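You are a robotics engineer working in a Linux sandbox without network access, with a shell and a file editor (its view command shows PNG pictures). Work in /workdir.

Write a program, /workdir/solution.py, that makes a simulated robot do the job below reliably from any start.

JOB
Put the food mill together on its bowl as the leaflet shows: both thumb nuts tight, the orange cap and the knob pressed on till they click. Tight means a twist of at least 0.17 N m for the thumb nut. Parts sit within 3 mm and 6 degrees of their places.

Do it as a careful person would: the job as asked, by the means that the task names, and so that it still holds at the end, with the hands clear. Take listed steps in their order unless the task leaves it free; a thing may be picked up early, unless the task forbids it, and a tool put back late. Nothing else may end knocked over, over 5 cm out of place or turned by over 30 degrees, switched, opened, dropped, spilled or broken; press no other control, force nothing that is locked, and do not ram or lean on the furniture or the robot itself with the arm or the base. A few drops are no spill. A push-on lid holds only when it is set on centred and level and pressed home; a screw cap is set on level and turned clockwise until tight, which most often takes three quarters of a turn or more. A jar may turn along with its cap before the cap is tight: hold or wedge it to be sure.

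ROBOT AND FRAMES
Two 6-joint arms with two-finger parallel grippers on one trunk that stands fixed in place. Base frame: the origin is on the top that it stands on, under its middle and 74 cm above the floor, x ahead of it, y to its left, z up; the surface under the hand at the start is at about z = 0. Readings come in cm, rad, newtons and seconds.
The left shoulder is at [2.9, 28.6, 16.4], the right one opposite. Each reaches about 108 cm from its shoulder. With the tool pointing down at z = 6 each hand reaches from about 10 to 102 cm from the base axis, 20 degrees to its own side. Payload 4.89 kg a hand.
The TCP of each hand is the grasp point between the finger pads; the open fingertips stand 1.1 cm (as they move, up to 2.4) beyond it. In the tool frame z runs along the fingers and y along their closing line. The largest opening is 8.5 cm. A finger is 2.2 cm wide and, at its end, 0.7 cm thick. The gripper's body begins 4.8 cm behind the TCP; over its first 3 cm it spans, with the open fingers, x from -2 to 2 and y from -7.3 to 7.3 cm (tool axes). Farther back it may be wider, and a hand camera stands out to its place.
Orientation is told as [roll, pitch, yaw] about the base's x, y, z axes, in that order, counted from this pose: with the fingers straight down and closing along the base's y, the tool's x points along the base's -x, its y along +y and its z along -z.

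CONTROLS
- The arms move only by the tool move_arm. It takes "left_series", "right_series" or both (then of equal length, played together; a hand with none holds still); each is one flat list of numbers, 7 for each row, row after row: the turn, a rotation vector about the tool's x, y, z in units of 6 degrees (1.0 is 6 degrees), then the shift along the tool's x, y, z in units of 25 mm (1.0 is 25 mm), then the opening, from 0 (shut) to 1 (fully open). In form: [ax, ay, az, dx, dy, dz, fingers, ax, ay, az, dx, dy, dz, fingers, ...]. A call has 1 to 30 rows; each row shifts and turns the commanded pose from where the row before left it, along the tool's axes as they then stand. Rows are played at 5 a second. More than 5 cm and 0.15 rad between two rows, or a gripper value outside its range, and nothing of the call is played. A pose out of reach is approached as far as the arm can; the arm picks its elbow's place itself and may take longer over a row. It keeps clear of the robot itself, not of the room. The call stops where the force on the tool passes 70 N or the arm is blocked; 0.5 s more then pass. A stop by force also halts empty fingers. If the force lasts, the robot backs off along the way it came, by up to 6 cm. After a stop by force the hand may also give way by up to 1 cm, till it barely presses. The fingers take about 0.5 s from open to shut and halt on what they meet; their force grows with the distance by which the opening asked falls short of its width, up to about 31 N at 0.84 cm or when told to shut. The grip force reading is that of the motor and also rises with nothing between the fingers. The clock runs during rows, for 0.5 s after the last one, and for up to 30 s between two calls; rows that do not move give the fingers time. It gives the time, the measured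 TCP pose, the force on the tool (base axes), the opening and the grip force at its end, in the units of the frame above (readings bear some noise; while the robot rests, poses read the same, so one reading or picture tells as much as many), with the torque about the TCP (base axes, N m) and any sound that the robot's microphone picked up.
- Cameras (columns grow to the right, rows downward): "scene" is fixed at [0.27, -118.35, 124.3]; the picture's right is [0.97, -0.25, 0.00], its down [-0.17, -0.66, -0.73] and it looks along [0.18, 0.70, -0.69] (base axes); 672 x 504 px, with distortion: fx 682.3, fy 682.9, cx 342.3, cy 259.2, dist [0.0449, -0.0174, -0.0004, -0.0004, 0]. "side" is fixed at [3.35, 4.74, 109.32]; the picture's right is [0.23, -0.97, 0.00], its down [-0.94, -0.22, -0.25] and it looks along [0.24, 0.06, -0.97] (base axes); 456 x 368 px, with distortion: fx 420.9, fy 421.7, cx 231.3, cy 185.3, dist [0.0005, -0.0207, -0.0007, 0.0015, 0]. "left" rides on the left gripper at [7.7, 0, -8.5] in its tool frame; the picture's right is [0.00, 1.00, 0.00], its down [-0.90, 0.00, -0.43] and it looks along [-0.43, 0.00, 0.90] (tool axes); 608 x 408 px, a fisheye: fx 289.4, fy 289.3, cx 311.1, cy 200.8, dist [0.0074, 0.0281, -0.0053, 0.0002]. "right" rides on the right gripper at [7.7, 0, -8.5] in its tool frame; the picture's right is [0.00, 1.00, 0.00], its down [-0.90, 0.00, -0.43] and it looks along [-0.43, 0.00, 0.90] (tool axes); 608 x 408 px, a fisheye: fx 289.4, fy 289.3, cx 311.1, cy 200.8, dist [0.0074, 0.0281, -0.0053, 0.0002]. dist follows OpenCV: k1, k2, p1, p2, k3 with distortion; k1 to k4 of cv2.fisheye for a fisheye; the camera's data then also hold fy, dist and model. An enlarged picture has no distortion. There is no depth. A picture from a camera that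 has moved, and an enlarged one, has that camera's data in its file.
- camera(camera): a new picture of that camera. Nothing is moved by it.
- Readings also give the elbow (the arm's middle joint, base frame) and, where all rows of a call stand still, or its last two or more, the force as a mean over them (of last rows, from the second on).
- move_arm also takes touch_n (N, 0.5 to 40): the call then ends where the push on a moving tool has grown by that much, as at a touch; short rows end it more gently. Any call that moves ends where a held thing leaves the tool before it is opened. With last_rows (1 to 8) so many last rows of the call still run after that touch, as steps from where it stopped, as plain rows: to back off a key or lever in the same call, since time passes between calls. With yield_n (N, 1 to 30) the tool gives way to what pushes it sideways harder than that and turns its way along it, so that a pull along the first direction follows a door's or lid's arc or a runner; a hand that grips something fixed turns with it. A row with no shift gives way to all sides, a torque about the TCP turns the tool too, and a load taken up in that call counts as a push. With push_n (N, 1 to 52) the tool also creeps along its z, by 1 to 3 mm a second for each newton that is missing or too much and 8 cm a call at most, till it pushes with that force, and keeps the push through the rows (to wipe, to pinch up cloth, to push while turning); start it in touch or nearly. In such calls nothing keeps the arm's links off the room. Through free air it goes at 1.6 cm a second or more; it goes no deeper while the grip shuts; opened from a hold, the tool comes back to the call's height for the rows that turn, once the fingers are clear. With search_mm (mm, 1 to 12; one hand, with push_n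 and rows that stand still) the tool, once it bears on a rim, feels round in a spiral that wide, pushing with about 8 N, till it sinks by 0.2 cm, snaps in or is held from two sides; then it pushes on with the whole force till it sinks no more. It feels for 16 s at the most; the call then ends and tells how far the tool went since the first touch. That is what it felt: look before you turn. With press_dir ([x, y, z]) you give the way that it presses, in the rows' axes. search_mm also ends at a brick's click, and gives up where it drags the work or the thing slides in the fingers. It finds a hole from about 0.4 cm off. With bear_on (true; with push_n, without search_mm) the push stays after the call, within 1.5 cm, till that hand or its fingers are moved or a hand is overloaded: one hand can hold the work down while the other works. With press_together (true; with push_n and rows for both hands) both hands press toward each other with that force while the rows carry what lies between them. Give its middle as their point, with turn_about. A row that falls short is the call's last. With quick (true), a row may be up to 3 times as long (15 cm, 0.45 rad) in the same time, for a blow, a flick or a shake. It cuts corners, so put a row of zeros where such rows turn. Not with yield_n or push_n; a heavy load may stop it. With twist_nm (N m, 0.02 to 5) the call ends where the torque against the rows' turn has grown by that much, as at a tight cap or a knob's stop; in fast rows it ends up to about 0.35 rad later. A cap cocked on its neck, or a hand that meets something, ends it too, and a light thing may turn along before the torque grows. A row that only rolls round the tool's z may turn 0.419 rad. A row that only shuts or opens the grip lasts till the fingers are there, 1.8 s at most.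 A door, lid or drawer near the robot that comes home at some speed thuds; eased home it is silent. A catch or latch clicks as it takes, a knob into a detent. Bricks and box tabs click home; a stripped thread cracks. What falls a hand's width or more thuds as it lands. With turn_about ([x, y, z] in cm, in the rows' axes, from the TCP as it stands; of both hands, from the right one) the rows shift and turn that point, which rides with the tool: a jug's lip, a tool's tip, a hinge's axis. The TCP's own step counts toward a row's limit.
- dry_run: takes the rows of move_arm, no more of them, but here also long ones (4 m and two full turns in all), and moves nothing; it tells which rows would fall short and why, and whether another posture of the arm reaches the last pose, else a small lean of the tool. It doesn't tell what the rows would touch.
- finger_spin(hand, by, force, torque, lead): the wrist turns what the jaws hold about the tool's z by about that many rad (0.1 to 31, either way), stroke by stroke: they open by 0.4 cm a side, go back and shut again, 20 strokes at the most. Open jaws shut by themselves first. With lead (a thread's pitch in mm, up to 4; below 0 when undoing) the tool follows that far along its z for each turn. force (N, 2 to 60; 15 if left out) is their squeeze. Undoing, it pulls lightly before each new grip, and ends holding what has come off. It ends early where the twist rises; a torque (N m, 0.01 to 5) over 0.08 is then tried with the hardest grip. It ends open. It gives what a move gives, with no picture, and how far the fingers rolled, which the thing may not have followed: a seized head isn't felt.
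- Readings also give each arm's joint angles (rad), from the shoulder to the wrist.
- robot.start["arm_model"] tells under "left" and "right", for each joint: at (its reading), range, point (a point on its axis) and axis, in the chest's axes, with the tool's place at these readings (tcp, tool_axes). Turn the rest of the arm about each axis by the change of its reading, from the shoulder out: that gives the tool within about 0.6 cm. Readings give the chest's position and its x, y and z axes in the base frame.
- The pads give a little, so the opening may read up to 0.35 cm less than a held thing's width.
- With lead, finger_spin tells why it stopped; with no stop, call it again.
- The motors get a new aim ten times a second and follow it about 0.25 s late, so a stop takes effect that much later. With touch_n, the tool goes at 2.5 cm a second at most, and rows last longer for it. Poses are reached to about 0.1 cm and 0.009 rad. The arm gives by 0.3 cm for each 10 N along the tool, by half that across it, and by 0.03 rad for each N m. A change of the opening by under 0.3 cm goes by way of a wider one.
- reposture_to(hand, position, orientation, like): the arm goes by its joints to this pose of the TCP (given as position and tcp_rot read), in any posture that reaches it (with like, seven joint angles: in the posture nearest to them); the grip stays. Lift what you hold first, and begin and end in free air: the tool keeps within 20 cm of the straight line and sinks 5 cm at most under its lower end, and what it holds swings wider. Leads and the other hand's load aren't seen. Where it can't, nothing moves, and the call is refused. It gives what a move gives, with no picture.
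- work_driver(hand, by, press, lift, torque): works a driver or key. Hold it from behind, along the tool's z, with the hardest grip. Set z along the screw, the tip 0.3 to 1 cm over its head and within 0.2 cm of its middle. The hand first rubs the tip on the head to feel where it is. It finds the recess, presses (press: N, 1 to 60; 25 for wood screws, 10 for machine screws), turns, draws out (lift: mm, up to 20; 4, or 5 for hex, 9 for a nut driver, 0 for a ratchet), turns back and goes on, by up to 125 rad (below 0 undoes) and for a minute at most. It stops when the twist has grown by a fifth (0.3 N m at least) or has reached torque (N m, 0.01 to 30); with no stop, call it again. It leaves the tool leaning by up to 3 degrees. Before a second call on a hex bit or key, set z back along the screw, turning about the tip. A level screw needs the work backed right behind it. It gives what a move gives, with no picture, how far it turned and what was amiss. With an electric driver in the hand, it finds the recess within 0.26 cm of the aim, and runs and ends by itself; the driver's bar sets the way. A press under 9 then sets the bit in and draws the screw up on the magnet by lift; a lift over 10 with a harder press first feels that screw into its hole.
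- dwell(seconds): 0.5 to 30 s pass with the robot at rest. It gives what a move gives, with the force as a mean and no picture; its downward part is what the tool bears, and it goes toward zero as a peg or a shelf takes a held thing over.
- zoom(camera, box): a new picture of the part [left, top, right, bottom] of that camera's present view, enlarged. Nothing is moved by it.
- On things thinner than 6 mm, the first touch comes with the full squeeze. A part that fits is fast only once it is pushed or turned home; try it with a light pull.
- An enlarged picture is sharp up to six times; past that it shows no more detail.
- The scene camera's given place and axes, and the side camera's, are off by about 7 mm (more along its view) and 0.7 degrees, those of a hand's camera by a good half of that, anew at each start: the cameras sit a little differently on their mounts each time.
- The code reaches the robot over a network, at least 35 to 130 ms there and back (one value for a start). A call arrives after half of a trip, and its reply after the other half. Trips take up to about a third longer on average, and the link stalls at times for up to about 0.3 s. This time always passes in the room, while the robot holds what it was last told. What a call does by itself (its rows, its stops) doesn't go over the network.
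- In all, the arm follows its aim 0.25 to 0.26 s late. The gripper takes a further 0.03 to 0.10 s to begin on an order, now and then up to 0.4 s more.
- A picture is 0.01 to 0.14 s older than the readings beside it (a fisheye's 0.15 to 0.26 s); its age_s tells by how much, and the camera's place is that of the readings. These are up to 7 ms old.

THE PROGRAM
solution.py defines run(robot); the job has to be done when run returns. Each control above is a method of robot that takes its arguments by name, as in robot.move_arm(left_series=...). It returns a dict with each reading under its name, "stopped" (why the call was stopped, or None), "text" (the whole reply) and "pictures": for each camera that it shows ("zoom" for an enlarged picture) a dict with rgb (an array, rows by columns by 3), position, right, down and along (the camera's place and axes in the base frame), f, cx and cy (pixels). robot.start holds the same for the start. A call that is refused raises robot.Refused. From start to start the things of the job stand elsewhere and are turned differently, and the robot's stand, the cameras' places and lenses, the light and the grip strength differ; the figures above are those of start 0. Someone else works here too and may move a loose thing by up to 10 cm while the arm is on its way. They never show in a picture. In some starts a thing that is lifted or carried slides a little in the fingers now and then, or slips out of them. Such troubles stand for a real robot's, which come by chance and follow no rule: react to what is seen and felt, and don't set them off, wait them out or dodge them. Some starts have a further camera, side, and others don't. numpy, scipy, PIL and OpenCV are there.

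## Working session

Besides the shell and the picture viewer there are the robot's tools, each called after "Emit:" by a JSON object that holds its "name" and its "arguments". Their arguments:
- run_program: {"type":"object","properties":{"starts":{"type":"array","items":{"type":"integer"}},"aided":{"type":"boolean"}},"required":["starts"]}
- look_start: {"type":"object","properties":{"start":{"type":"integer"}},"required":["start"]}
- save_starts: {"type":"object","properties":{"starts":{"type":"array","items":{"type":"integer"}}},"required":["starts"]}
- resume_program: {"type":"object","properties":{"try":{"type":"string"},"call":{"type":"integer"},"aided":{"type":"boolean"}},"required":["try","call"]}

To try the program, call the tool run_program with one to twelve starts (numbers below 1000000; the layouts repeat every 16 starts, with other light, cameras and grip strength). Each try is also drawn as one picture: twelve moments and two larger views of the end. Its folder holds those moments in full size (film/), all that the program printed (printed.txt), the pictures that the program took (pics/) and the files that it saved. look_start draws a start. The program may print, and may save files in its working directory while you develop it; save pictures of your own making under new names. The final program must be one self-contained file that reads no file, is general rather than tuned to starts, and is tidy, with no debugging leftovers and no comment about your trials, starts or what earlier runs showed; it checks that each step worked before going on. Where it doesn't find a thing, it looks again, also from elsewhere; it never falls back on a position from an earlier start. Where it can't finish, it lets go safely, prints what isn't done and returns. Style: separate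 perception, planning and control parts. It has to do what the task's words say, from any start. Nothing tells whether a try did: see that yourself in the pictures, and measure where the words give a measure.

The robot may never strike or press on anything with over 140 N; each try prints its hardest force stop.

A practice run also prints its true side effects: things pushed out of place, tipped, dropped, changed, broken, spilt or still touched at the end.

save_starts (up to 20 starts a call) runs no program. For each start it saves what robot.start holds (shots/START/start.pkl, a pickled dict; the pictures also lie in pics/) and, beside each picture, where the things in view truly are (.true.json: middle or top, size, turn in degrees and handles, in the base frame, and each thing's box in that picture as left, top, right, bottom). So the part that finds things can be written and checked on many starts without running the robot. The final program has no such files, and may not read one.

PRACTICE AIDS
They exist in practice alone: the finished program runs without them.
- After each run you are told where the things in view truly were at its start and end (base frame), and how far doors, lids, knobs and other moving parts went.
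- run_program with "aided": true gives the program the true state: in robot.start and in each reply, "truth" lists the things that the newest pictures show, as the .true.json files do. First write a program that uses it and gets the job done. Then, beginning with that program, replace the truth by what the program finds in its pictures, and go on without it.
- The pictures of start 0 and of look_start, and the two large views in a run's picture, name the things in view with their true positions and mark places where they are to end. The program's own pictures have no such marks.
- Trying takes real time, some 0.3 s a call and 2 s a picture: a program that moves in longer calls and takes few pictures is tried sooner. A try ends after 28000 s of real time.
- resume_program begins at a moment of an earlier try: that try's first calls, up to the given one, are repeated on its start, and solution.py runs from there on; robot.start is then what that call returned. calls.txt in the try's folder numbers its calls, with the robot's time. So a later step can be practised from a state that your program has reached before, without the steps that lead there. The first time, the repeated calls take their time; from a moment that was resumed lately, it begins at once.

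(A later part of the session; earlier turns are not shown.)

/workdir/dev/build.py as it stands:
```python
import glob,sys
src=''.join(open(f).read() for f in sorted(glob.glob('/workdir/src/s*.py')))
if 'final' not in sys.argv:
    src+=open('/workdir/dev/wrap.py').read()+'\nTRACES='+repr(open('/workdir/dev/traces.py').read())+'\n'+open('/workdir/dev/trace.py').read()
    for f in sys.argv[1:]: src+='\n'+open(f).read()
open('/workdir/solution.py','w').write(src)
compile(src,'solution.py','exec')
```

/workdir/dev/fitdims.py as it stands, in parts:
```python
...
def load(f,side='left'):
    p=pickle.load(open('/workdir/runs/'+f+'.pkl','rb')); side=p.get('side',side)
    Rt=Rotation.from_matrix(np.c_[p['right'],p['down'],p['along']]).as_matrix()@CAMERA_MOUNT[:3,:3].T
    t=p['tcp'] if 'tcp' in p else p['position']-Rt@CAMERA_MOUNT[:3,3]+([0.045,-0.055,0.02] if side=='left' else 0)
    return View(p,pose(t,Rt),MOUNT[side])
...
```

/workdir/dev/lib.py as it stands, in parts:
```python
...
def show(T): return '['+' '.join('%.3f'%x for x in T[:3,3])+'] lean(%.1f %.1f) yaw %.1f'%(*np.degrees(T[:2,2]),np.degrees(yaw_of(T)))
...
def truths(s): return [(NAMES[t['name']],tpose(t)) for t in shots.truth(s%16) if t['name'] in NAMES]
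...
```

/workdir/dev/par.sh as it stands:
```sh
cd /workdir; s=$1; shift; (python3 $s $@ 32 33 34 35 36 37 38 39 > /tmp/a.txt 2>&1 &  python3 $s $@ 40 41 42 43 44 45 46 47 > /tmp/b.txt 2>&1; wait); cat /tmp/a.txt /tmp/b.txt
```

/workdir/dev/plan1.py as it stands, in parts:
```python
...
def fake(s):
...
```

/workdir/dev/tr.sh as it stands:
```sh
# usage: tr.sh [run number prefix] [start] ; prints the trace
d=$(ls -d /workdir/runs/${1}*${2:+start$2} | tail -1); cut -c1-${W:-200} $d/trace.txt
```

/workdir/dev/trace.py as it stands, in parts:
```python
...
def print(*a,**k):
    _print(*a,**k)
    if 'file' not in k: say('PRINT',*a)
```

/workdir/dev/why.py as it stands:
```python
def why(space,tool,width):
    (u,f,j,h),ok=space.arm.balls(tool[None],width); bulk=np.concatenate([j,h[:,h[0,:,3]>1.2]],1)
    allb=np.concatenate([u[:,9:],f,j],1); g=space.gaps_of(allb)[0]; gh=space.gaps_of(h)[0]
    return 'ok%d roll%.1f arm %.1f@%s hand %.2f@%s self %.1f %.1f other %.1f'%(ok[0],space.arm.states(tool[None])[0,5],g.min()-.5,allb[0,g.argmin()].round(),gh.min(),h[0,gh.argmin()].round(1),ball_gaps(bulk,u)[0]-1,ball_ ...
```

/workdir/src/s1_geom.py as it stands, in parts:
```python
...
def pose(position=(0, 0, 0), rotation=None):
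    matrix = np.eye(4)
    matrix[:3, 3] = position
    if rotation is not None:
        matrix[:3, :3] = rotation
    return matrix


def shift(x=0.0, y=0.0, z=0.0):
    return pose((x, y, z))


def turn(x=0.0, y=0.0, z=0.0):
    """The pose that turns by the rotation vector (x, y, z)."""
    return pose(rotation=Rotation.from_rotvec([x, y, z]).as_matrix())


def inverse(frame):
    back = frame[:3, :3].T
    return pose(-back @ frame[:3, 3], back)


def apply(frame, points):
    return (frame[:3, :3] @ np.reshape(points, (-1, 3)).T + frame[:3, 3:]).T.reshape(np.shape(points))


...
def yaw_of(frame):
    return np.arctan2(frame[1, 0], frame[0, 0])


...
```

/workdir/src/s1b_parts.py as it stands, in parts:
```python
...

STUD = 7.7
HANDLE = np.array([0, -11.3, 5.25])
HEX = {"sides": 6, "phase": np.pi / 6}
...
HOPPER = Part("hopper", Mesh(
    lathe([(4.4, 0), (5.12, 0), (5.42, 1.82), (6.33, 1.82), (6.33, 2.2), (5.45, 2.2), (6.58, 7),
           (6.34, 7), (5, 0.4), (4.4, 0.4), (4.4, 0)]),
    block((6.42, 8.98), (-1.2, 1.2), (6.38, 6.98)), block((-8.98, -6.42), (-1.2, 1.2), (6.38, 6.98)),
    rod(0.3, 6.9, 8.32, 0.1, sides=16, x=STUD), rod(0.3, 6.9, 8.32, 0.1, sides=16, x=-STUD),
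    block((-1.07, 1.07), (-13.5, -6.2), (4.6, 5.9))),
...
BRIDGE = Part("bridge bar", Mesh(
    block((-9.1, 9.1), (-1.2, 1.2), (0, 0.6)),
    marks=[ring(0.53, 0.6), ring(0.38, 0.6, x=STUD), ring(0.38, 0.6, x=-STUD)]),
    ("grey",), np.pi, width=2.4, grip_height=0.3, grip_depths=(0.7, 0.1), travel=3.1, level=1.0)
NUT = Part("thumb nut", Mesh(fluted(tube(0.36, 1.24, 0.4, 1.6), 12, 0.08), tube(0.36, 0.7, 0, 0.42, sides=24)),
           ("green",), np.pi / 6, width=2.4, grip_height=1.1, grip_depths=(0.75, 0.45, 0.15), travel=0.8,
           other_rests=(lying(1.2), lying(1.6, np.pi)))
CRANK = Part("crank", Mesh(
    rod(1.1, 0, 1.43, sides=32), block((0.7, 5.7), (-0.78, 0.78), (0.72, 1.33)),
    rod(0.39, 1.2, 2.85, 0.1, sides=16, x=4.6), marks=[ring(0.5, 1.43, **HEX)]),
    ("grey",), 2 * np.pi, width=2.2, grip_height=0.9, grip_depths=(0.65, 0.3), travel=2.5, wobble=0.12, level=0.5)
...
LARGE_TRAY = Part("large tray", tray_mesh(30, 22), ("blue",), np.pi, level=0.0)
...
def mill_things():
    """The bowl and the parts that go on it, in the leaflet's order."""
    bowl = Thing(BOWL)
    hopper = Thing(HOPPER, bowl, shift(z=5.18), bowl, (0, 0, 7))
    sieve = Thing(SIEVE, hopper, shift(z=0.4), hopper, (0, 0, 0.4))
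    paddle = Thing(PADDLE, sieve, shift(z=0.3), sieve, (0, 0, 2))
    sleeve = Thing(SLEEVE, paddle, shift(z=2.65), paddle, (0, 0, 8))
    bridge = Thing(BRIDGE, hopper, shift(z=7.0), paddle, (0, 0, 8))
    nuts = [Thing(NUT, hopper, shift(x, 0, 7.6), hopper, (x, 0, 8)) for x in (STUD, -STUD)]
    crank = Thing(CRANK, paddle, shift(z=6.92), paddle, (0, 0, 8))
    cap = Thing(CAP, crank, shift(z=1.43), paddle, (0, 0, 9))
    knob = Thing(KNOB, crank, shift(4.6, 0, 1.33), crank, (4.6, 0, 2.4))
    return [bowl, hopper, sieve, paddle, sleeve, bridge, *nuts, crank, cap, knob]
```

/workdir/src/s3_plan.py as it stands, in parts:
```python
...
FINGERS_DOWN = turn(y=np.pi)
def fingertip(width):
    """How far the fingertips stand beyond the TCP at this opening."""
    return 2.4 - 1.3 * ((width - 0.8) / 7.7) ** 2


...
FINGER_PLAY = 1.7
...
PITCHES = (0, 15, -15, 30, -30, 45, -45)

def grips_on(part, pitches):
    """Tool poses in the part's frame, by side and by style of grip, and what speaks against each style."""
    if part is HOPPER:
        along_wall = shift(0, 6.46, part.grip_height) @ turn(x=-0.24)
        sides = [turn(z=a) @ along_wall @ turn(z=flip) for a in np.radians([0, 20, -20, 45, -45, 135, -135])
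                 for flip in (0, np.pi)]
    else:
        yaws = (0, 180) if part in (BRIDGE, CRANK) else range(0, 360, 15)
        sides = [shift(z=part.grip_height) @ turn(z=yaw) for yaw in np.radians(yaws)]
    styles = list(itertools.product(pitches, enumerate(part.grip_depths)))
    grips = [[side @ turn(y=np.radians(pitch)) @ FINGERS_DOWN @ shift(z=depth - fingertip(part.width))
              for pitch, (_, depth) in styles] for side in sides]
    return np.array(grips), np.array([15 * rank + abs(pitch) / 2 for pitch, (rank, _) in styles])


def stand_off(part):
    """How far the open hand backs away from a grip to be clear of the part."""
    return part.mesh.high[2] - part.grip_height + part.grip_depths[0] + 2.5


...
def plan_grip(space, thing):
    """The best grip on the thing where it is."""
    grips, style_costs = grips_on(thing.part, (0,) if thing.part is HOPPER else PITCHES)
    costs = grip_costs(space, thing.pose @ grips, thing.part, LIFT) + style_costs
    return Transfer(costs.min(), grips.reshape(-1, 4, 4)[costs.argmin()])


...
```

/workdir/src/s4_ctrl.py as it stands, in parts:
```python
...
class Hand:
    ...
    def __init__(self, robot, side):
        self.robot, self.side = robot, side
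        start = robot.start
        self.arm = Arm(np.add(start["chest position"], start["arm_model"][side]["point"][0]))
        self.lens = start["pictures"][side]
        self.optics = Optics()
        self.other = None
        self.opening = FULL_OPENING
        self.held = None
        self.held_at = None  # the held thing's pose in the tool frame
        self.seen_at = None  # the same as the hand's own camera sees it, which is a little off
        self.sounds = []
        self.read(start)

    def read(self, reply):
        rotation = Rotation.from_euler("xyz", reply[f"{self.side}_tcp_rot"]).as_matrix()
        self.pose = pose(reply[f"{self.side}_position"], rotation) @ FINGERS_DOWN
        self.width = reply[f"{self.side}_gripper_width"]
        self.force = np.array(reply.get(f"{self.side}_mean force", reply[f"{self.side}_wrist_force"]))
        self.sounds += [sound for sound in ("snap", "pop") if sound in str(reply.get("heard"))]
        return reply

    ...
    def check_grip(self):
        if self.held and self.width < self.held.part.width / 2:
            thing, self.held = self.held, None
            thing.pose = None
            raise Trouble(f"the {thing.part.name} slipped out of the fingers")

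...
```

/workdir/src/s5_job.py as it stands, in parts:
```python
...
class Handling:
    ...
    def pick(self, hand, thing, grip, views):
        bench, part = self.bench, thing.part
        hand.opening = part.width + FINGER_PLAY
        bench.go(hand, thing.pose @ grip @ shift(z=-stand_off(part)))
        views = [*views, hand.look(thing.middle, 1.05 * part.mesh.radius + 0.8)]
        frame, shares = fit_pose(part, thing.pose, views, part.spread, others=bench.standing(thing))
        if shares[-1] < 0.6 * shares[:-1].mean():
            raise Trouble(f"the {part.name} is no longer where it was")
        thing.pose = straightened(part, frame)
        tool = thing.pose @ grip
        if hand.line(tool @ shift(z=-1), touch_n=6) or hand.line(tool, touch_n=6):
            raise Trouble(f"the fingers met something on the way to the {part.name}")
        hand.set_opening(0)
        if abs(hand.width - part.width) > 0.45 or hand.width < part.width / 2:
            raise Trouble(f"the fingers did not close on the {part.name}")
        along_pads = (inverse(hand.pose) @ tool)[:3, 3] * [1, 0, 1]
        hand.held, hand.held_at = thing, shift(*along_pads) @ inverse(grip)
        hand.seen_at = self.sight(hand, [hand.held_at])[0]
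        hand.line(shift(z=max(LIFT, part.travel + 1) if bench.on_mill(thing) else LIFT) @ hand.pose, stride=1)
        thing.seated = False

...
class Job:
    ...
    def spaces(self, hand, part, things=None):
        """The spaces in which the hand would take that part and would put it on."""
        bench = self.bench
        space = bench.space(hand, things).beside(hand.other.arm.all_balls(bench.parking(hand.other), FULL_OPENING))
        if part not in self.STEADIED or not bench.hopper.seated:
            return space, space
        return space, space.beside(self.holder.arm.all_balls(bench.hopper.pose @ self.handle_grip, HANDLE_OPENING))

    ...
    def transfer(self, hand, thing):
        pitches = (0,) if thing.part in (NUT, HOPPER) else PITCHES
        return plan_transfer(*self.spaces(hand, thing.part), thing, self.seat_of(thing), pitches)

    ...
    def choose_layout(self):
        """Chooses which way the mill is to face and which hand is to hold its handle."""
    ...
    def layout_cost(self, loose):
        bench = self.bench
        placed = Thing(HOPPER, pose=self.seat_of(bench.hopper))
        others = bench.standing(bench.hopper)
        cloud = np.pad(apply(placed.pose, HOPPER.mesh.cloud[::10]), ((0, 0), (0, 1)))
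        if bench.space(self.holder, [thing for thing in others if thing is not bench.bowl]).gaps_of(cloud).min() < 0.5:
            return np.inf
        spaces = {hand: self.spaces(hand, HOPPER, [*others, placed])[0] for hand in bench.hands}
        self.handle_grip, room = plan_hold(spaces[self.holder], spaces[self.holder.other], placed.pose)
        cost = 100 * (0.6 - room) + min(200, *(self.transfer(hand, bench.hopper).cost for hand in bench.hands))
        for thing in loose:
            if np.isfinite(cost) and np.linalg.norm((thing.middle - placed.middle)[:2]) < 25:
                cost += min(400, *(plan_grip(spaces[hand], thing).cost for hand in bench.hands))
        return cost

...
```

```bash
cd /workdir && cat > dev/plan2.py <<'EOF'
__name__='x'; exec(open('/workdir/dev/plan1.py').read()); exec(open('/workdir/dev/why.py').read())
job=fake(13); b=job.bench; sp=job.spaces(b.right,HOPPER)[0]; G,_=grips_on(CRANK,PITCHES); t=b.things[8]; print(show(t.pose),show(b.room.leaflet),b.room.back)
for g in G[:1,1::2].reshape(-1,4,4): print((t.pose@g)[:3,2],why(sp,t.pose@g,3.9),'|',why(sp,t.pose@g@shift(z=-stand_off(CRANK)),2)[12:65])
for s in range(16):
    tr=truths(s); print(s,'; '.join('%s %.0f %.0f'%(p.name.split()[-1][:4],*T[:2,3])+(' y%.0f'%np.degrees(yaw_of(T)) if p in(CRANK,HOPPER) else '') for p,T in tr if p not in (BRIDGE,LARGE_TRAY)))
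EOF
OMP_NUM_THREADS=1 python3 dev/plan2.py
```

```text
[53.819 -19.327 0.066] lean(-6.9 1.2) yaw 170.0 [48.451 6.532 0.000] lean(0.0 0.0) yaw 1.0 69.0
[ 0.12  -0.021 -0.993] ok1 roll-2.8 arm 0.9@[ 50. -19.  29.   5.] hand -1.48@[ 53.8 -14.1   7.8   1.7] self 20.9 11.4 other 37.5 |  arm -4.2@[ 50. -19.  34.   5.] hand 1.66@[ 53.  -16.
[ 0.369 -0.065 -0.927] ok1 roll-2.7 arm 2.5@[  7. -27.  30.   5.] hand -1.10@[ 52.5 -15.2   5.8   1.4] self 17.6 10.4 other 36.7 |  arm 0.9@[ 41. -17.  32.   5.] hand 1.94@[ 52.3 -17.4
[-0.137  0.024 -0.99 ] ok1 roll-2.8 arm -1.7@[ 46. -35.  32.   4.] hand -2.36@[ 55.8 -15.   10.5   2.6] self 23.9 12.2 other 39.1 |  arm -5.0@[ 46. -35.  36.   4.] hand -0.32@[ 56.1 -15
[ 0.593 -0.105 -0.799] ok1 roll-2.7 arm 2.5@[  8. -27.  29.   5.] hand -0.74@[ 51.3 -15.    5.1   1.4] self 15.4 9.1 other 36.7 |  arm 2.5@[  5. -28.  30.   5.] hand 1.99@[ 39.8 -16.9
[-0.385  0.068 -0.921] ok1 roll-2.9 arm -5.1@[ 49. -37.  35.   4.] hand -1.97@[ 58.2 -15.4   9.8   2.6] self 25.2 12.8 other 41.4 |  arm -6.2@[ 54. -36.  36.   4.] hand -3.00@[ 68.1 -21
[ 0.776 -0.137 -0.616] ok1 roll-2.8 arm 0.1@[ 39. -17.  13.   5.] hand -0.53@[ 50.4 -14.8   4.1   1.4] self 14.3 7.6 other 34.9 |  arm 0.3@[ 38. -17.  13.   5.] hand 0.37@[ 37.5 -16.5
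[-0.606  0.107 -0.788] ok1 roll-2.9 arm -7.4@[ 71. -22.  23.   5.] hand -2.64@[ 67.7 -21.8   5.4   3.4] self 25.1 13.2 other 44.4 |  arm -10.5@[ 74. -23.  27.   5.] hand -5.73@[ 70.8 -2
0 knob 27 -2; tray 38 -18; cran 41 4 y-59; hopp 40 42 y131; padd 11 -11; bowl 28 9; cap 31 -34; disc 36 25; slee 26 -35; nut 44 13; nut 51 -18
1 knob 20 -32; tray 38 -23; cran 45 4 y179; hopp 41 39 y-95; padd 47 -32; bowl 23 7; cap 47 -9; disc 32 26; slee 40 -24; nut 20 -25; nut 23 -10
2 knob 50 -19; tray 38 -13; cran 18 -1 y171; hopp 42 48 y159; padd 44 2; bowl 30 15; cap 26 -21; disc 36 32; slee 42 -9; nut 23 -4; nut 46 15
3 knob 23 -15; tray 38 -18; cran 47 -20 y5; hopp 42 44 y-95; padd 44 7; bowl 28 8; cap 47 -35; disc 34 31; slee 44 -27; nut 13 -13; nut 40 -9
4 knob 44 10; tray 38 -13; cran 21 -23 y76; hopp 41 48 y-98; padd 17 -6; bowl 23 10; cap 33 9; disc 32 35; slee 58 -13; nut 29 22; nut 38 19
5 knob 31 -35; tray 38 -18; cran 45 13 y157; hopp 41 42 y-90; padd 41 -32; bowl 22 6; cap 23 -28; disc 34 28; slee 44 -9; nut 21 -10; nut 41 -14
6 knob 31 -40; tray 38 -23; cran 60 -26 y174; hopp 42 38 y-90; padd 18 -22; bowl 38 6; cap 36 -37; disc 35 24; slee 40 -20; nut 26 8; nut 30 -8
7 knob 40 -4; tray 38 -23; cran 27 -39 y-32; hopp 34 40 y154; padd 42 -17; bowl 27 4; cap 24 -20; disc 34 23; slee 52 -25; nut 20 -20; nut 22 -9
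8 knob 41 14; tray 33 -13; cran 15 1 y-55; hopp 37 46 y-93; padd 41 -7; bowl 29 14; cap 40 -20; disc 29 32; slee 42 6; nut 16 -13; nut 45 -17
9 knob 15 -28; tray 28 -18; cran 31 -35 y-173; hopp 30 39 y-90; padd 13 -16; bowl 26 10; cap 34 -24; disc 23 25; slee 28 -2; nut 16 -2; nut 34 -18
10 knob 20 -30; tray 38 -18; cran 20 -22 y-118; hopp 42 40 y-88; padd 45 2; bowl 24 8; cap 45 -8; disc 35 26; slee 48 12; nut 24 -3; nut 26 -15
11 knob 38 -28; tray 33 -23; cran 43 -38 y-76; hopp 36 36 y165; padd 38 -17; bowl 24 3; cap 21 -16; disc 31 19; slee 30 -7; nut 15 -17; nut 39 4
12 knob 46 1; tray 38 -14; cran 15 -21 y19; hopp 37 49 y-91; padd 22 14; bowl 38 17; cap 36 -36; disc 34 33; slee 39 -9; nut 26 21; nut 34 7
13 knob 17 -8; tray 33 -18; cran 54 -19 y170; hopp 29 38 y-178; padd 38 -12; bowl 19 8; cap 25 -28; disc 29 25; slee 21 -3; nut 17 -20; nut 36 4
14 knob 40 -21; tray 38 -28; cran 17 -7 y87; hopp 42 28 y-88; padd 60 -36; bowl 31 -4; cap 43 -3; disc 35 13; slee 49 -2; nut 22 -15; nut 45 -10
15 knob 40 -2; tray 38 -18; cran 43 11 y160; hopp 35 45 y104; padd 44 -12; bowl 23 5; cap 44 2; disc 35 28; slee 36 -35; nut 22 -22; nut 29 16
```

```bash
cd /workdir && python3 - <<'EOF'
import re
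def sub(f,a,b,n=1):
    s=open(f).read(); assert s.count(a)>=1,(f,a); 
    if n==1: assert s.count(a)==1,(f,a,s.count(a))
    open(f,'w').write(s.replace(a,b))
P='src/s3_plan.py'; C='src/s4_ctrl.py'; J='src/s5_job.py'
s=open(P).read()
a=s.index('def grips_on'); b=s.index('def stand_off')
s=s[:a]+'''def grip_sites(part, anywhere):
    """Frames on the part where the fingers can close along y. Those for putting it on come first."""
    if part is HOPPER:
        along_wall = shift(0, 6.46, part.grip_height) @ turn(x=-0.24)
        return [turn(z=way * angle) @ along_wall @ turn(z=flip)
                for angle in np.radians([5, 25, 45, 62, 118, 135, 152]) for way in (1, -1) for flip in (0, np.pi)]
    all_round = [turn(z=yaw) for yaw in np.radians(range(0, 360, 15))]
    across = all_round[::12]
    sites = [shift(z=part.grip_height) @ side for side in (across if part in (BRIDGE, CRANK) else all_round)]
    if anywhere and part is BRIDGE:
        sites += [shift(x, 0, part.grip_height) @ side for x in (-4, 4) for side in across]
    if anywhere and part is CRANK:
        sites += [shift(CRANK_ARM, 0, 2.3) @ side for side in all_round]
    return sites


def grips_on(part, pitches, anywhere=False):
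    """Tool poses in the part's frame, by site and by style of grip, and what speaks against each."""
    styles = list(itertools.product(pitches, enumerate(part.grip_depths)))
    sites = grip_sites(part, anywhere)
    grips = [[site @ turn(y=np.radians(pitch)) @ FINGERS_DOWN @ shift(z=depth - fingertip(part.width))
              for pitch, (_, depth) in styles] for site in sites]
    style_costs = np.array([15 * rank + abs(pitch) / 2 for pitch, (rank, _) in styles])
    spare = np.arange(len(sites)) >= len(grip_sites(part, False))
    return np.array(grips), style_costs + 40 * spare[:, None]


def width_at(part, grip):
    """How thick the part is between the pads at this grip."""
    x, y, z = apply(inverse(grip), part.mesh.cloud).T
    between_pads = (np.abs(x) < 1.1) & (np.abs(y) < (part.width + FINGER_PLAY) / 2) & (z < fingertip(part.width))
    return np.ptp(y[between_pads])


'''+s[b:]
open(P,'w').write(s)
sub(P,"grips_on(thing.part, (0,) if thing.part is HOPPER else PITCHES)","grips_on(thing.part, PITCHES, anywhere=True)")
sub('src/s1b_parts.py',"STUD = 7.7\n","STUD, CRANK_ARM = 7.7, 4.6\n")
sub('src/s1b_parts.py',"sides=16, x=4.6)","sides=16, x=CRANK_ARM)")
sub('src/s1b_parts.py',"shift(4.6, 0, 1.33), crank, (4.6, 0, 2.4))","shift(CRANK_ARM, 0, 1.33), crank, (CRANK_ARM, 0, 2.4))")
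sub(J,"(0,) if thing.part in (NUT, HOPPER) else PITCHES","{NUT: (0,), HOPPER: PITCHES[:5]}.get(thing.part, PITCHES)")
sub(J,"if abs(hand.width - part.width) > 0.45 or hand.width < part.width / 2:","width = width_at(part, grip)\n        if abs(hand.width - width) > 0.45 or hand.width < width / 2:")
sub(J,"        hand.held, hand.held_at = thing, shift","        hand.held_width = hand.width\n        hand.held, hand.held_at = thing, shift")
sub(C,"self.width < self.held.part.width / 2","self.width < self.held_width / 2")
sub(C,"        self.held = None\n        self.held_at","        self.held = self.held_width = None\n        self.held_at")
sub(J,"""        cost = 100 * (0.6 - room) + min(200, *(self.transfer(hand, bench.hopper).cost for hand in bench.hands))""","""        cost = 100 * (0.6 - room) + min(300, *(self.transfer(hand, bench.hopper).cost for hand in bench.hands))""")
EOF
sed -i 's/__name__==.__main__./__name__=="__main__"/' dev/plan1.py; export OMP_NUM_THREADS=1; time bash dev/par.sh dev/plan1.py
```

```text
0 t10 left yaw 160 grip 0 hopp l14 disc l17 padd r10 slee r19 bar r18 nut r29 nut rinf(stage ['16', '14']) cran r29 cap r8 knob r20 t19
1 t4 left yaw 160 grip 0 hopp l10 disc l9 padd r23 slee r15 bar r18 nut rinf(stage ['inf', '8']) nut r10 cran r28 cap r58 knob r19 t11
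2 t16 left yaw 275 grip 4 hopp l17 disc l9 padd l23 slee r18 bar r17 nut r11 nut rinf(stage ['9', '13']) cran r29 cap r11 knob r35 t24
3 t7 left yaw 160 grip 0 hopp l11 disc l9 padd l20 slee r16 bar r18 nut r9 nut r13 cran r35 cap r23 knob r9 t16
4 t41 right yaw 20 grip 0 hopp l16 disc l8 padd r18 slee r32 bar l22 nut l12 nut l11 cran linf(stage ['45', '3']) cap l44 knob l14 t48
5 t5 left yaw 160 grip 0 hopp l10 disc l9 padd r15 slee r18 bar r19 nut r11 nut r12 cran r25 cap r19 knob r8 t13
6 t13 left yaw 160 grip 4 hopp l16 disc l10 padd r8 slee r16 bar r18 nut rinf(stage ['21', '16']) nut r17 cran r49 cap r15 knob r8 t21
7 t3 left yaw 180 grip 0 hopp l12 disc l9 padd r18 slee r25 bar r17 nut r8 nut r10 cran r28 cap r9 knob r15 t14
8 t14 left yaw 275 grip 4 hopp l11 disc l8 padd r24 slee r29 bar r16 nut r9 nut rinf(stage ['48', '52']) cran r20 cap r11 knob l38 t22
9 t20 right yaw 20 grip 4 hopp l22 disc l9 padd r16 slee r28 bar l21 nut l19 nut linf(stage ['8', '2']) cran linf(stage ['68', '12']) cap r10 knob r33 t28
10 t5 left yaw 160 grip 0 hopp l11 disc l10 padd l17 slee l26 bar r19 nut rinf(stage ['14', '10']) nut r20 cran r20 cap r22 knob r16 t16
11 t15 left yaw 160 grip 0 hopp l11 disc l34 padd r18 slee r25 bar r17 nut r8 nut r21 cran r40 cap r40 knob r10 t22
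12 t17 left yaw 275 grip 0 hopp l11 disc l10 padd l20 slee r17 bar r17 nut rinf(stage ['23', 'inf']) nut rinf(stage ['24', '23']) cran r28 cap r9 knob r25 t25
13 t12 left yaw 250 grip 4 hopp l12 disc l8 padd r14 slee r25 bar r14 nut r9 nut r15 cran rinf(stage ['48', '48']) cap r35 knob r10 t21
14 t24 left yaw 180 grip 0 hopp l11 disc l13 padd r37 slee l28 bar r16 nut r10 nut r18 cran r30 cap r35 knob r11 t32
15 t12 left yaw 160 grip 0 hopp l15 disc l9 padd r16 slee r13 bar r18 nut r8 nut rinf(stage ['23', '30']) cran r24 cap l15 knob r14 t21
real	3m7.704s
user	5m31.377s
sys	0m18.602s
```

```bash
cd /workdir && cat > dev/sum.sh <<'EOF'
# usage: sum.sh <run prefix>; troubles and retries of each start
for d in $(ls -d /workdir/runs/${1}* | sort -V); do echo "== $(basename $d) $(tail -1 $d/printed.txt) feel_downs $(grep -c feel_down $d/trace.txt) stock $(grep -c '> take_stock' $d/trace.txt) setdowns $(grep -c '> set_down' $d/trace.txt) $(grep -o 'choose_layout() -> None.*' $d/trace.txt | cut -c25- | tr '\n' ' ')"; grep -E 'PRINT|pop' $d/trace.txt | grep -v 'PRINT calls' | cut -c1-${W:-160} | head -${N:-8}; done
EOF
python3 dev/build.py
```

```text
(no output)
```

Emit:
{"name": "run_program", "arguments": {"starts": [1,2,3,4,5,6], "aided": true}}

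```text
start 1: the simulator could not run this start; take another

start 2: the simulator could not run this start; take another

start 3: the simulator could not run this start; take another

start 4: the simulator could not run this start; take another

start 5: the simulator could not run this start; take another

start 6: the simulator could not run this start; take another
```

```bash
cd /workdir; bash dev/sum.sh 027
```

```text
ls: cannot access '/workdir/runs/027*': No such file or directory
```

Emit:
{"name": "run_program", "arguments": {"starts": [17], "aided": true}}

```text
start 17: the program ran to its end; ended at 1389 s after 788 calls; force stops 0; side effects: none; picture: runs/028_start17/film.png
truly, at the start (base frame, cm): puree bowl middle [22.8, 7.1, 3.5], turned -18.0 degrees; mill hopper middle [37.1, 39.5, 4.6], turned -95.0 degrees; sieve disc middle [32.4, 25.9, 1.7], turned -95.0 degrees; mill paddle middle [46.0, -32.5, 5.1], turned 11.0 degrees; spacer sleeve middle [40.4, -24.1, 2.2], turned -68.0 degrees; bridge bar middle [35.0, -23.0, 1.6], turned -90.0 degrees; mill crank middle [42.7, 4.0, 1.2], turned 179.0 degrees; thumb nut middle [20.5, -24.6, 0.8], turned 101.0 degrees; thumb nut middle [22.8, -10.4, 0.8], turned 26.0 degrees; shaft cap middle [47.3, -9.4, 0.8], turned -148.0 degrees; crank knob middle [19.5, -32.5, 1.7], turned -109.0 degrees; food mill leaflet middle [61.9, 1.5, 13.3], turned -92.0 degrees; crank tray middle [38.0, -23.0, 1.2], turned -90.0 degrees; hopper tray middle [37.1, 34.3, 0.6], turned -95.0 degrees
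truly, at the end (base frame, cm): puree bowl middle [22.9, 7.2, 3.5], turned -18.0 degrees; mill hopper middle [24.1, 10.5, 9.4], turned 160.0 degrees; sieve disc middle [22.9, 7.2, 6.9], turned -146.0 degrees; mill paddle middle [24.0, 6.8, 10.6], turned 160.0 degrees; spacer sleeve middle [22.9, 7.3, 10.4], turned -15.0 degrees; bridge bar middle [22.9, 7.3, 12.5], turned 159.0 degrees; mill crank middle [42.7, 4.0, 1.2], turned 179.0 degrees; thumb nut middle [20.5, -24.6, 0.8], turned 101.0 degrees; thumb nut middle [15.7, 10.0, 13.6], turned 31.0 degrees; shaft cap middle [47.3, -9.4, 0.8], turned -148.0 degrees; crank knob middle [19.5, -32.5, 1.7], turned -109.0 degrees; hopper tray middle [37.1, 34.3, 0.6], turned -95.0 degrees; crank tray middle [38.0, -23.0, 1.2], turned -90.0 degrees; folded yellow baby t-shirt middle [27.0, -70.5, 3.0], turned -89.0 degrees; folded yellow baby t-shirt middle [27.8, -70.2, 1.0], turned -91.0 degrees
thumb nut: it does not get tight
thumb nut: it cannot be gripped
thumb nut: it cannot be gripped
thumb nut: it cannot be gripped
thumb nut: it cannot be gripped
Stopped: gave up on the thumb nut.
Not done: thumb nut, thumb nut, crank, orange cap, knob.
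calls 789 pics 281 sim 1388.7 cpu 261
```

```bash
cd /workdir; ls runs | tail -3
```

```text
025_start0
026_start0
028_start17
```

```bash
cd /workdir && ls -l --time-style=full-iso runs/02[34]*/calls.txt runs/02[34]*/log.pkl | awk '{print $7,$9}' | head -40; tail -2 runs/023_start32/calls.txt | cut -c1-200; W=170 bash dev/tr.sh 028 | grep -n -A14 "put_on(thumb nut)" | sed -n 1,34p
```

```text
00:00:00.000000000 runs/023_start37/calls.txt
19:46:50.489686214 runs/023_start37/log.pkl
00:00:00.000000000 runs/023_start41/calls.txt
19:47:07.417686214 runs/023_start41/log.pkl
00:00:00.000000000 runs/023_start45/calls.txt
19:46:52.433686214 runs/023_start45/log.pkl
00:00:00.000000000 runs/023_start46/calls.txt
19:46:51.637686214 runs/023_start46/log.pkl
00:00:00.000000000 runs/024_start32/calls.txt
19:50:19.185686214 runs/024_start32/log.pkl
00:00:00.000000000 runs/024_start33/calls.txt
19:49:49.453686214 runs/024_start33/log.pkl
00:00:00.000000000 runs/024_start34/calls.txt
19:50:29.101686214 runs/024_start34/log.pkl
00:00:00.000000000 runs/024_start35/calls.txt
19:50:38.177686214 runs/024_start35/log.pkl
00:00:00.000000000 runs/024_start36/calls.txt
19:50:36.381686214 runs/024_start36/log.pkl
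00:00:00.000000000 runs/024_start38/calls.txt
19:50:23.069686214 runs/024_start38/log.pkl
00:00:00.000000000 runs/024_start39/calls.txt
19:50:23.101686214 runs/024_start39/log.pkl
00:00:00.000000000 runs/024_start40/calls.txt
19:50:18.021686214 runs/024_start40/log.pkl
00:00:00.000000000 runs/024_start42/calls.txt
19:49:48.449686214 runs/024_start42/log.pkl
00:00:00.000000000 runs/024_start43/calls.txt
19:50:47.445686214 runs/024_start43/log.pkl
00:00:00.000000000 runs/024_start44/calls.txt
19:49:51.405686214 runs/024_start44/log.pkl
00:00:00.000000000 runs/024_start47/calls.txt
19:49:49.529686214 runs/024_start47/log.pkl
110:#278 t443 > put_on(thumb nut)
111-#284 t451 locate(right,thumb nut) -> . thumb nut [22.72 -10.44 0.04] lean(0.4 0.1) yaw 3.0 err[-0.08 -0.03 0.04] dyaw 7.0 tilt 0.0 sc0.89
112-#284 t451 > pick(right,thumb nut,[-0.00 -0.00 2.69] lean(0.0 0.0) yaw -150.0,.)
113-#292 t462 sight(right,.) -> ([-0.08 0.04 2.86] lean(-1.3 0.1) yaw -150.1 0.79) 
114-#293 t463 pick(right,thumb nut,[-0.00 -0.00 2.69] lean(0.0 0.0) yaw -150.0,.) -> None w2.35 held [22.71 -10.43 2.99] lean(-0.1 0.1) yaw 3.0 err[0.01 -0.03 -0.01] dyaw 7.0
115-#296 t469 glance(left,.) -> True hopper [22.74 7.05 5.09] lean(0.0 0.0) yaw 159.7 err[-0.15 -0.20 -0.15] dyaw -0.3 tilt 0.0 sc0.70
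116-#299 t474 hold_handle() -> None w2.21 F[ 0.13 -0.24  0.45]
117-#302 t479 sight(right,.) -> ([-0.11 0.04 2.89] lean(-0.9 -0.2) yaw -150.2 0.79) 
118-#302 t479 watch_load(right) -> None w2.35 held [15.46 9.68 14.90] lean(-0.1 0.2) yaw 39.7 err[-0.04 -0.02 0.00] dyaw 7.7 tilt 0.0
119-#304 t480 glance(right,.) -> True hopper [22.98 7.15 5.09] lean(0.0 0.0) yaw 159.3 err[0.10 -0.01 -0.15] dyaw -0.7 tilt 0.0 sc0.70
120-#304 t480 line_up(right,[15.65 9.90 12.69] lean(0.0 -0.0) yaw 39.7) -> [15.78 9.87 12.69] lean(0.0 0.0) yaw 39.3 w2.35 held [15.46 9.68 14.90] lean(-0.1 0.2) yaw 39.7 err
121-#308 t485 feel_down(1.70) -> True z16.23 F[ 0.3 -1.3  0.2] [15.78 9.91 13.41] lean(-0.1 0.2) yaw 39.7 
122-#309 t488 press(3,.) -> None z16.19 F[ 0.4 -0.3  3. ] 
123-#310 t489 thread_takes(right) -> True 
124-#310 t489 insert(right,[15.78 9.87 12.69] lean(0.0 0.0) yaw 39.3) -> None w2.35 held [15.80 9.80 13.39] lean(-0.1 0.1) yaw -75.2 err[0.10 -0.10 -0.01] dyaw 14.8 tilt 0.0
--
129:#315 t666 ! put_on(thumb nut) it does not get tight
130-#315 t666 PRINT thumb nut: it does not get tight
131-#315 t666 > free_hands()
132-#319 t678 free_hands() -> None 
133:#319 t678 > put_on(thumb nut)
134-#348 t713 > take_stock(.)
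135-#348 t713 take_stock(.) -> None room 74.0 67.5 -48.8
136-    bowl [22.86 6.80 -0.09] lean(0.4 1.9) yaw -0.7 err[-0.02 -0.29 -0.09] dyaw -0.0 tilt 0.0 sc0.84
137-    hopper [22.98 7.15 5.09] lean(0.0 0.0) yaw 159.3 err[0.10 -0.11 -0.15] dyaw -0.7 tilt 0.0 sc0.70
138-    sieve disc [23.01 7.12 5.64] lean(0.0 -0.3) yaw -50.7 err[0.11 -0.09 -0.01] dyaw -0.0 tilt 0.0 sc0.87
139-    paddle [23.06 7.06 5.94] lean(-0.1 0.0) yaw 159.3 err[0.13 -0.15 0.02] dyaw -0.7 tilt 0.0 sc0.85
140-    sleeve [23.09 7.10 8.58] lean(-0.1 0.2) yaw 54.4 err[0.19 -0.20 -0.07] dyaw -0.0 tilt 0.0 sc0.75
141-    bridge bar [23.03 7.15 12.18] lean(-0.3 -0.3) yaw -20.9 err[0.13 -0.15 -0.02] dyaw 0.1 tilt 0.0 sc0.90
142-    thumb nut [15.78 9.87 12.69] lean(0.0 0.0) yaw 159.3 err[0.08 -0.13 -0.11] dyaw 8.3 tilt 0.0 sc0.89
143-    thumb nut [20.47 -24.58 -0.04] lean(0.4 0.1) yaw -7.2 err[-0.02 0.02 -0.04] dyaw 11.8 tilt 0.0 sc0.78
144-    crank [45.20 3.82 0.09] lean(-6.3 -2.2) yaw 178.5 err[0.05 -0.18 0.05] dyaw -0.5 tilt 7.0 sc0.73
145-    orange cap [47.30 -9.64 -0.11] lean(-0.3 0.2) yaw 0.0 err[-0.01 -0.23 -0.11] dyaw -0.0 tilt 0.0 sc0.72
146-    knob [19.37 -32.47 0.25] lean(1.1 -1.0) yaw 0.0 err[-0.10 -0.00 0.20] dyaw 0.0 tilt 0.0 sc0.82tail: cannot open 'runs/023_start32/calls.txt' for reading: No such file or directory
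```

```bash
cd /workdir && W=220 bash dev/tr.sh 028 | sed -n 125,128p; python3 - <<'EOF'
import pickle
log=pickle.load(open('/workdir/runs/028_start17/log.pkl','rb'))
for i in range(311,315): print(i,log[i][0],log[i][1],log[i][2]['text'][:900].replace('\n',' | '),'\n')
EOF
ls -la runs/028_start17; free -m; nproc
```

```text
#311 t555 spin(31,0.25) -> (19.55 False) z15.97 None
#312 t636 spin(31,0.25) -> (17.17 False) z15.73 None
#313 t658 spin(31,0.25) -> (1.06 True) z15.68 the twist at the wrist rose to the torque asked for
#314 t665 spin(1.50,0.32) -> (1.50 False) z15.69 None
311 finger_spin {'hand': 'right', 'by': 31, 'force': 15, 'lead': 1.0, 'torque': 0.25} time: 554.7 | left_position: [26.96, 18.27, 10.96] | left_tcp_rot: [0.011, -0.779, -1.927] | left_wrist_force: [1.0, 0.3, 0.6] | left_mean force: [0.4, 0.31, 0.3] | left_wrist_torque: [0.02, 0.04, 0.04] | left_gripper_width: 2.21 | left_finger_force: 21.0 | left_joint angles: [-0.223, -0.4, 0.0, 2.587, 1.703, 0.935, -2.307] | left_elbow: [-9.89, 37.59, 55.7] | right_position: [15.76, 9.9, 15.97] | right_tcp_rot: [-0.016, 0.002, -1.487] | right_wrist_force: [-0.3, 0.4, 1.4] | right_mean force: [0.12, 0.04, -0.01] | right_wrist_torque: [-0.06, 0.0, 0.01] | right_gripper_width: 3.56 | right_finger_force: 0.0 | right_joint angles: [1.121, 0.152, 0.0, 1.901, 2.046, 1.557, 2.609] | right_elbow: [7.96, -35.91, 58.27] | chest position: [0.01, 0.0, 16.41] | chest axes: [[1.0, 0.0, 0.0], [0.0, 1.0, 0.0], [0.0, 0.0, 1.0]] | fingers rolled: 19.548 | strokes: 7 

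312 finger_spin {'hand': 'right', 'by': 31, 'force': 15, 'lead': 1.0, 'torque': 0.25} time: 636.1 | left_position: [26.94, 18.26, 10.96] | left_tcp_rot: [0.009, -0.779, -1.93] | left_wrist_force: [-1.3, 0.3, 0.2] | left_mean force: [-0.89, 0.39, 0.34] | left_wrist_torque: [0.05, 0.03, -0.11] | left_gripper_width: 2.21 | left_finger_force: 20.6 | left_joint angles: [-0.22, -0.396, 0.0, 2.585, 1.702, 0.935, -2.309] | left_elbow: [-9.97, 37.75, 55.27] | right_position: [15.72, 9.88, 15.73] | right_tcp_rot: [0.016, 0.002, 1.908] | right_wrist_force: [0.5, -1.3, -0.3] | right_mean force: [-0.31, 0.06, -0.07] | right_wrist_torque: [-0.04, 0.04, 0.01] | right_gripper_width: 3.56 | right_finger_force: 0.0 | right_joint angles: [1.124, 0.157, 0.0, 1.901, 2.046, 1.562, -0.784] | right_elbow: [7.91, -35.9, 58.24] | chest position: [0.01, 0.0, 16.41] | chest axes: [[1.0, 0.0, 0.0], [0.0, 1.0, 0.0], [0.0, 0.0, 1.0]] | fingers rolled: 17.174 | strokes: 9 

313 finger_spin {'hand': 'right', 'by': 31, 'force': 15, 'lead': 1.0, 'torque': 0.25} time: 658.2 | left_position: [26.94, 18.27, 10.96] | left_tcp_rot: [0.007, -0.778, -1.927] | left_wrist_force: [0.6, 0.7, -0.2] | left_mean force: [-0.31, 0.49, 0.04] | left_wrist_torque: [0.06, 0.09, -0.11] | left_gripper_width: 2.21 | left_finger_force: 21.1 | left_joint angles: [-0.22, -0.396, 0.0, 2.585, 1.702, 0.937, -2.307] | left_elbow: [-9.8, 37.81, 55.51] | right_position: [15.58, 9.95, 15.68] | right_tcp_rot: [-0.004, 0.016, 0.232] | right_wrist_force: [0.1, -0.6, -0.7] | right_mean force: [0.03, 0.03, -0.08] | right_wrist_torque: [0.04, -0.01, 0.05] | right_gripper_width: 3.56 | right_finger_force: 0.2 | right_joint angles: [1.127, 0.159, 0.0, 1.899, 2.046, 1.56, 0.894] | right_elbow: [8.15, -35.64, 58.32] | chest position: [0.01, 0.0, 16.41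] | chest axes: [[1.0, 0.0, 0.0], [0.0, 1.0, 0.0], [0.0, 0.0, 1.0]] | fingers rolled: 1.065 | strokes: 4 | stopped: the twist at the wrist rose to the torque asked for 

314 finger_spin {'hand': 'right', 'by': 1.5, 'force': 15, 'lead': 1.0, 'torque': 0.32} time: 665.2 | left_position: [26.93, 18.26, 10.95] | left_tcp_rot: [0.007, -0.778, -1.929] | left_wrist_force: [-0.8, 1.0, -0.4] | left_mean force: [-1.01, 0.05, -0.03] | left_wrist_torque: [0.04, 0.09, -0.1] | left_gripper_width: 2.21 | left_finger_force: 20.6 | left_joint angles: [-0.22, -0.396, 0.0, 2.585, 1.702, 0.935, -2.309] | left_elbow: [-9.8, 37.81, 55.51] | right_position: [15.64, 10.04, 15.69] | right_tcp_rot: [-0.017, -0.004, -1.264] | right_wrist_force: [0.2, -0.2, -0.1] | right_mean force: [-0.29, 0.1, -0.07] | right_wrist_torque: [0.0, 0.0, -0.01] | right_gripper_width: 3.56 | right_finger_force: 0.0 | right_joint angles: [1.127, 0.161, 0.0, 1.895, 2.044, 1.56, 2.389] | right_elbow: [8.42, -35.69, 58.27] | chest position: [0.01, 0.0, 16.41] | chest axes: [[1.0, 0.0, 0.0], [0.0, 1.0, 0.0], [0.0, 0.0, 1.0]] | fingers rolled: 1.501 | strokes: 2 

total 118492
drwxr-xr-x  4 agent agent      4096 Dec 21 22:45 .
drwxr-xr-x 41 agent agent      4096 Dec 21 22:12 ..
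-rw-r--r--  1 agent agent     15042 Jan  1  1970 calls.txt
drwxr-xr-x  2 agent agent      4096 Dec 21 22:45 film
-rw-r--r--  1 agent agent   1523025 Jan  1  1970 film.png
-rw-r--r--  1 agent agent 119608306 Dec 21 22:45 log.pkl
drwxr-xr-x  2 agent agent     20480 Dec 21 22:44 pics
-rw-r--r--  1 agent agent       291 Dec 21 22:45 printed.txt
-rw-r--r--  1 agent agent     94643 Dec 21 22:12 solution.py
-rw-r--r--  1 agent agent     40253 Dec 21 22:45 trace.txt
               total        used        free      shared  buff/cache   available
Mem:            3987         321        3681          13         202        3665
Swap:              0           0           0
2
```

```bash
cd /workdir && ls runs/028_start17/pics | head -8; ls runs/028_start17/pics | wc -l; du -sh runs/028_start17/pics; head -12 runs/028_start17/calls.txt; cat runs/028_start17/pics/$(ls runs/028_start17/pics | grep json | sed -n 7p) | head -c 600; python3 - <<'EOF'
import pickle,cv2,numpy as np,glob
log=pickle.load(open('/workdir/runs/028_start17/log.pkl','rb'))
z=[(i,r) for i,(n,k,r) in enumerate(log) if n=='zoom']
print(len(z),[i for i,_ in z[:5]],z[0][1].keys(),z[0][1]['text'][:300]); im=cv2.imdecode(z[0][1]['pictures']['zoom']['rgb'],1); print(im.shape)
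import collections
t=0;T=collections.Counter();N=collections.Counter()
for n,k,r in log[1:]:
    N[n]+=1
    if 'time' in r: T[n]+=r['time']-t; t=r['time']
print(T,N)
print(sorted({round(r['right_finger_force']) for n,k,r in log if 'time' in r}))
EOF
```

```text
000_left.json
000_left.png
000_right.json
000_right.png
000_scene.json
000_scene.png
000_side.json
000_side.png
570
115M	runs/028_start17/pics
1 1.8 s move_arm
2 4.4 s move_arm
3 6.6 s move_arm
4 8.3 s move_arm
5 9.5 s move_arm
6 10.8 s move_arm
7 11.8 s dwell
8 12.0 s zoom
9 12.1 s zoom
10 12.3 s zoom
11 14.6 s move_arm
12 15.7 s dwell
{"position": [19.47, 36.94, 38.49], "right": [-0.0007, 1.0, -0.0047], "down": [0.9043, 0.0026, 0.427], "along": [0.427, -0.004, -0.9043], "f": 245.7, "cx": 80.8, "cy": 526.8, "age_s": 0.231}281 [8, 9, 10, 13, 14] dict_keys(['stopped', 'text', '1.69 times; it has an f, cx and cy of its own', 'truth', 'pictures']) 1.69 times; it has an f, cx and cy of its own
(608, 608, 3)
Counter({'move_arm': 1032.6, 'dwell': 179.50000000000023, 'finger_spin': 176.60000000000002}) Counter({'move_arm': 341, 'zoom': 281, 'dwell': 162, 'finger_spin': 4})
[0, 20, 21, 22]
```

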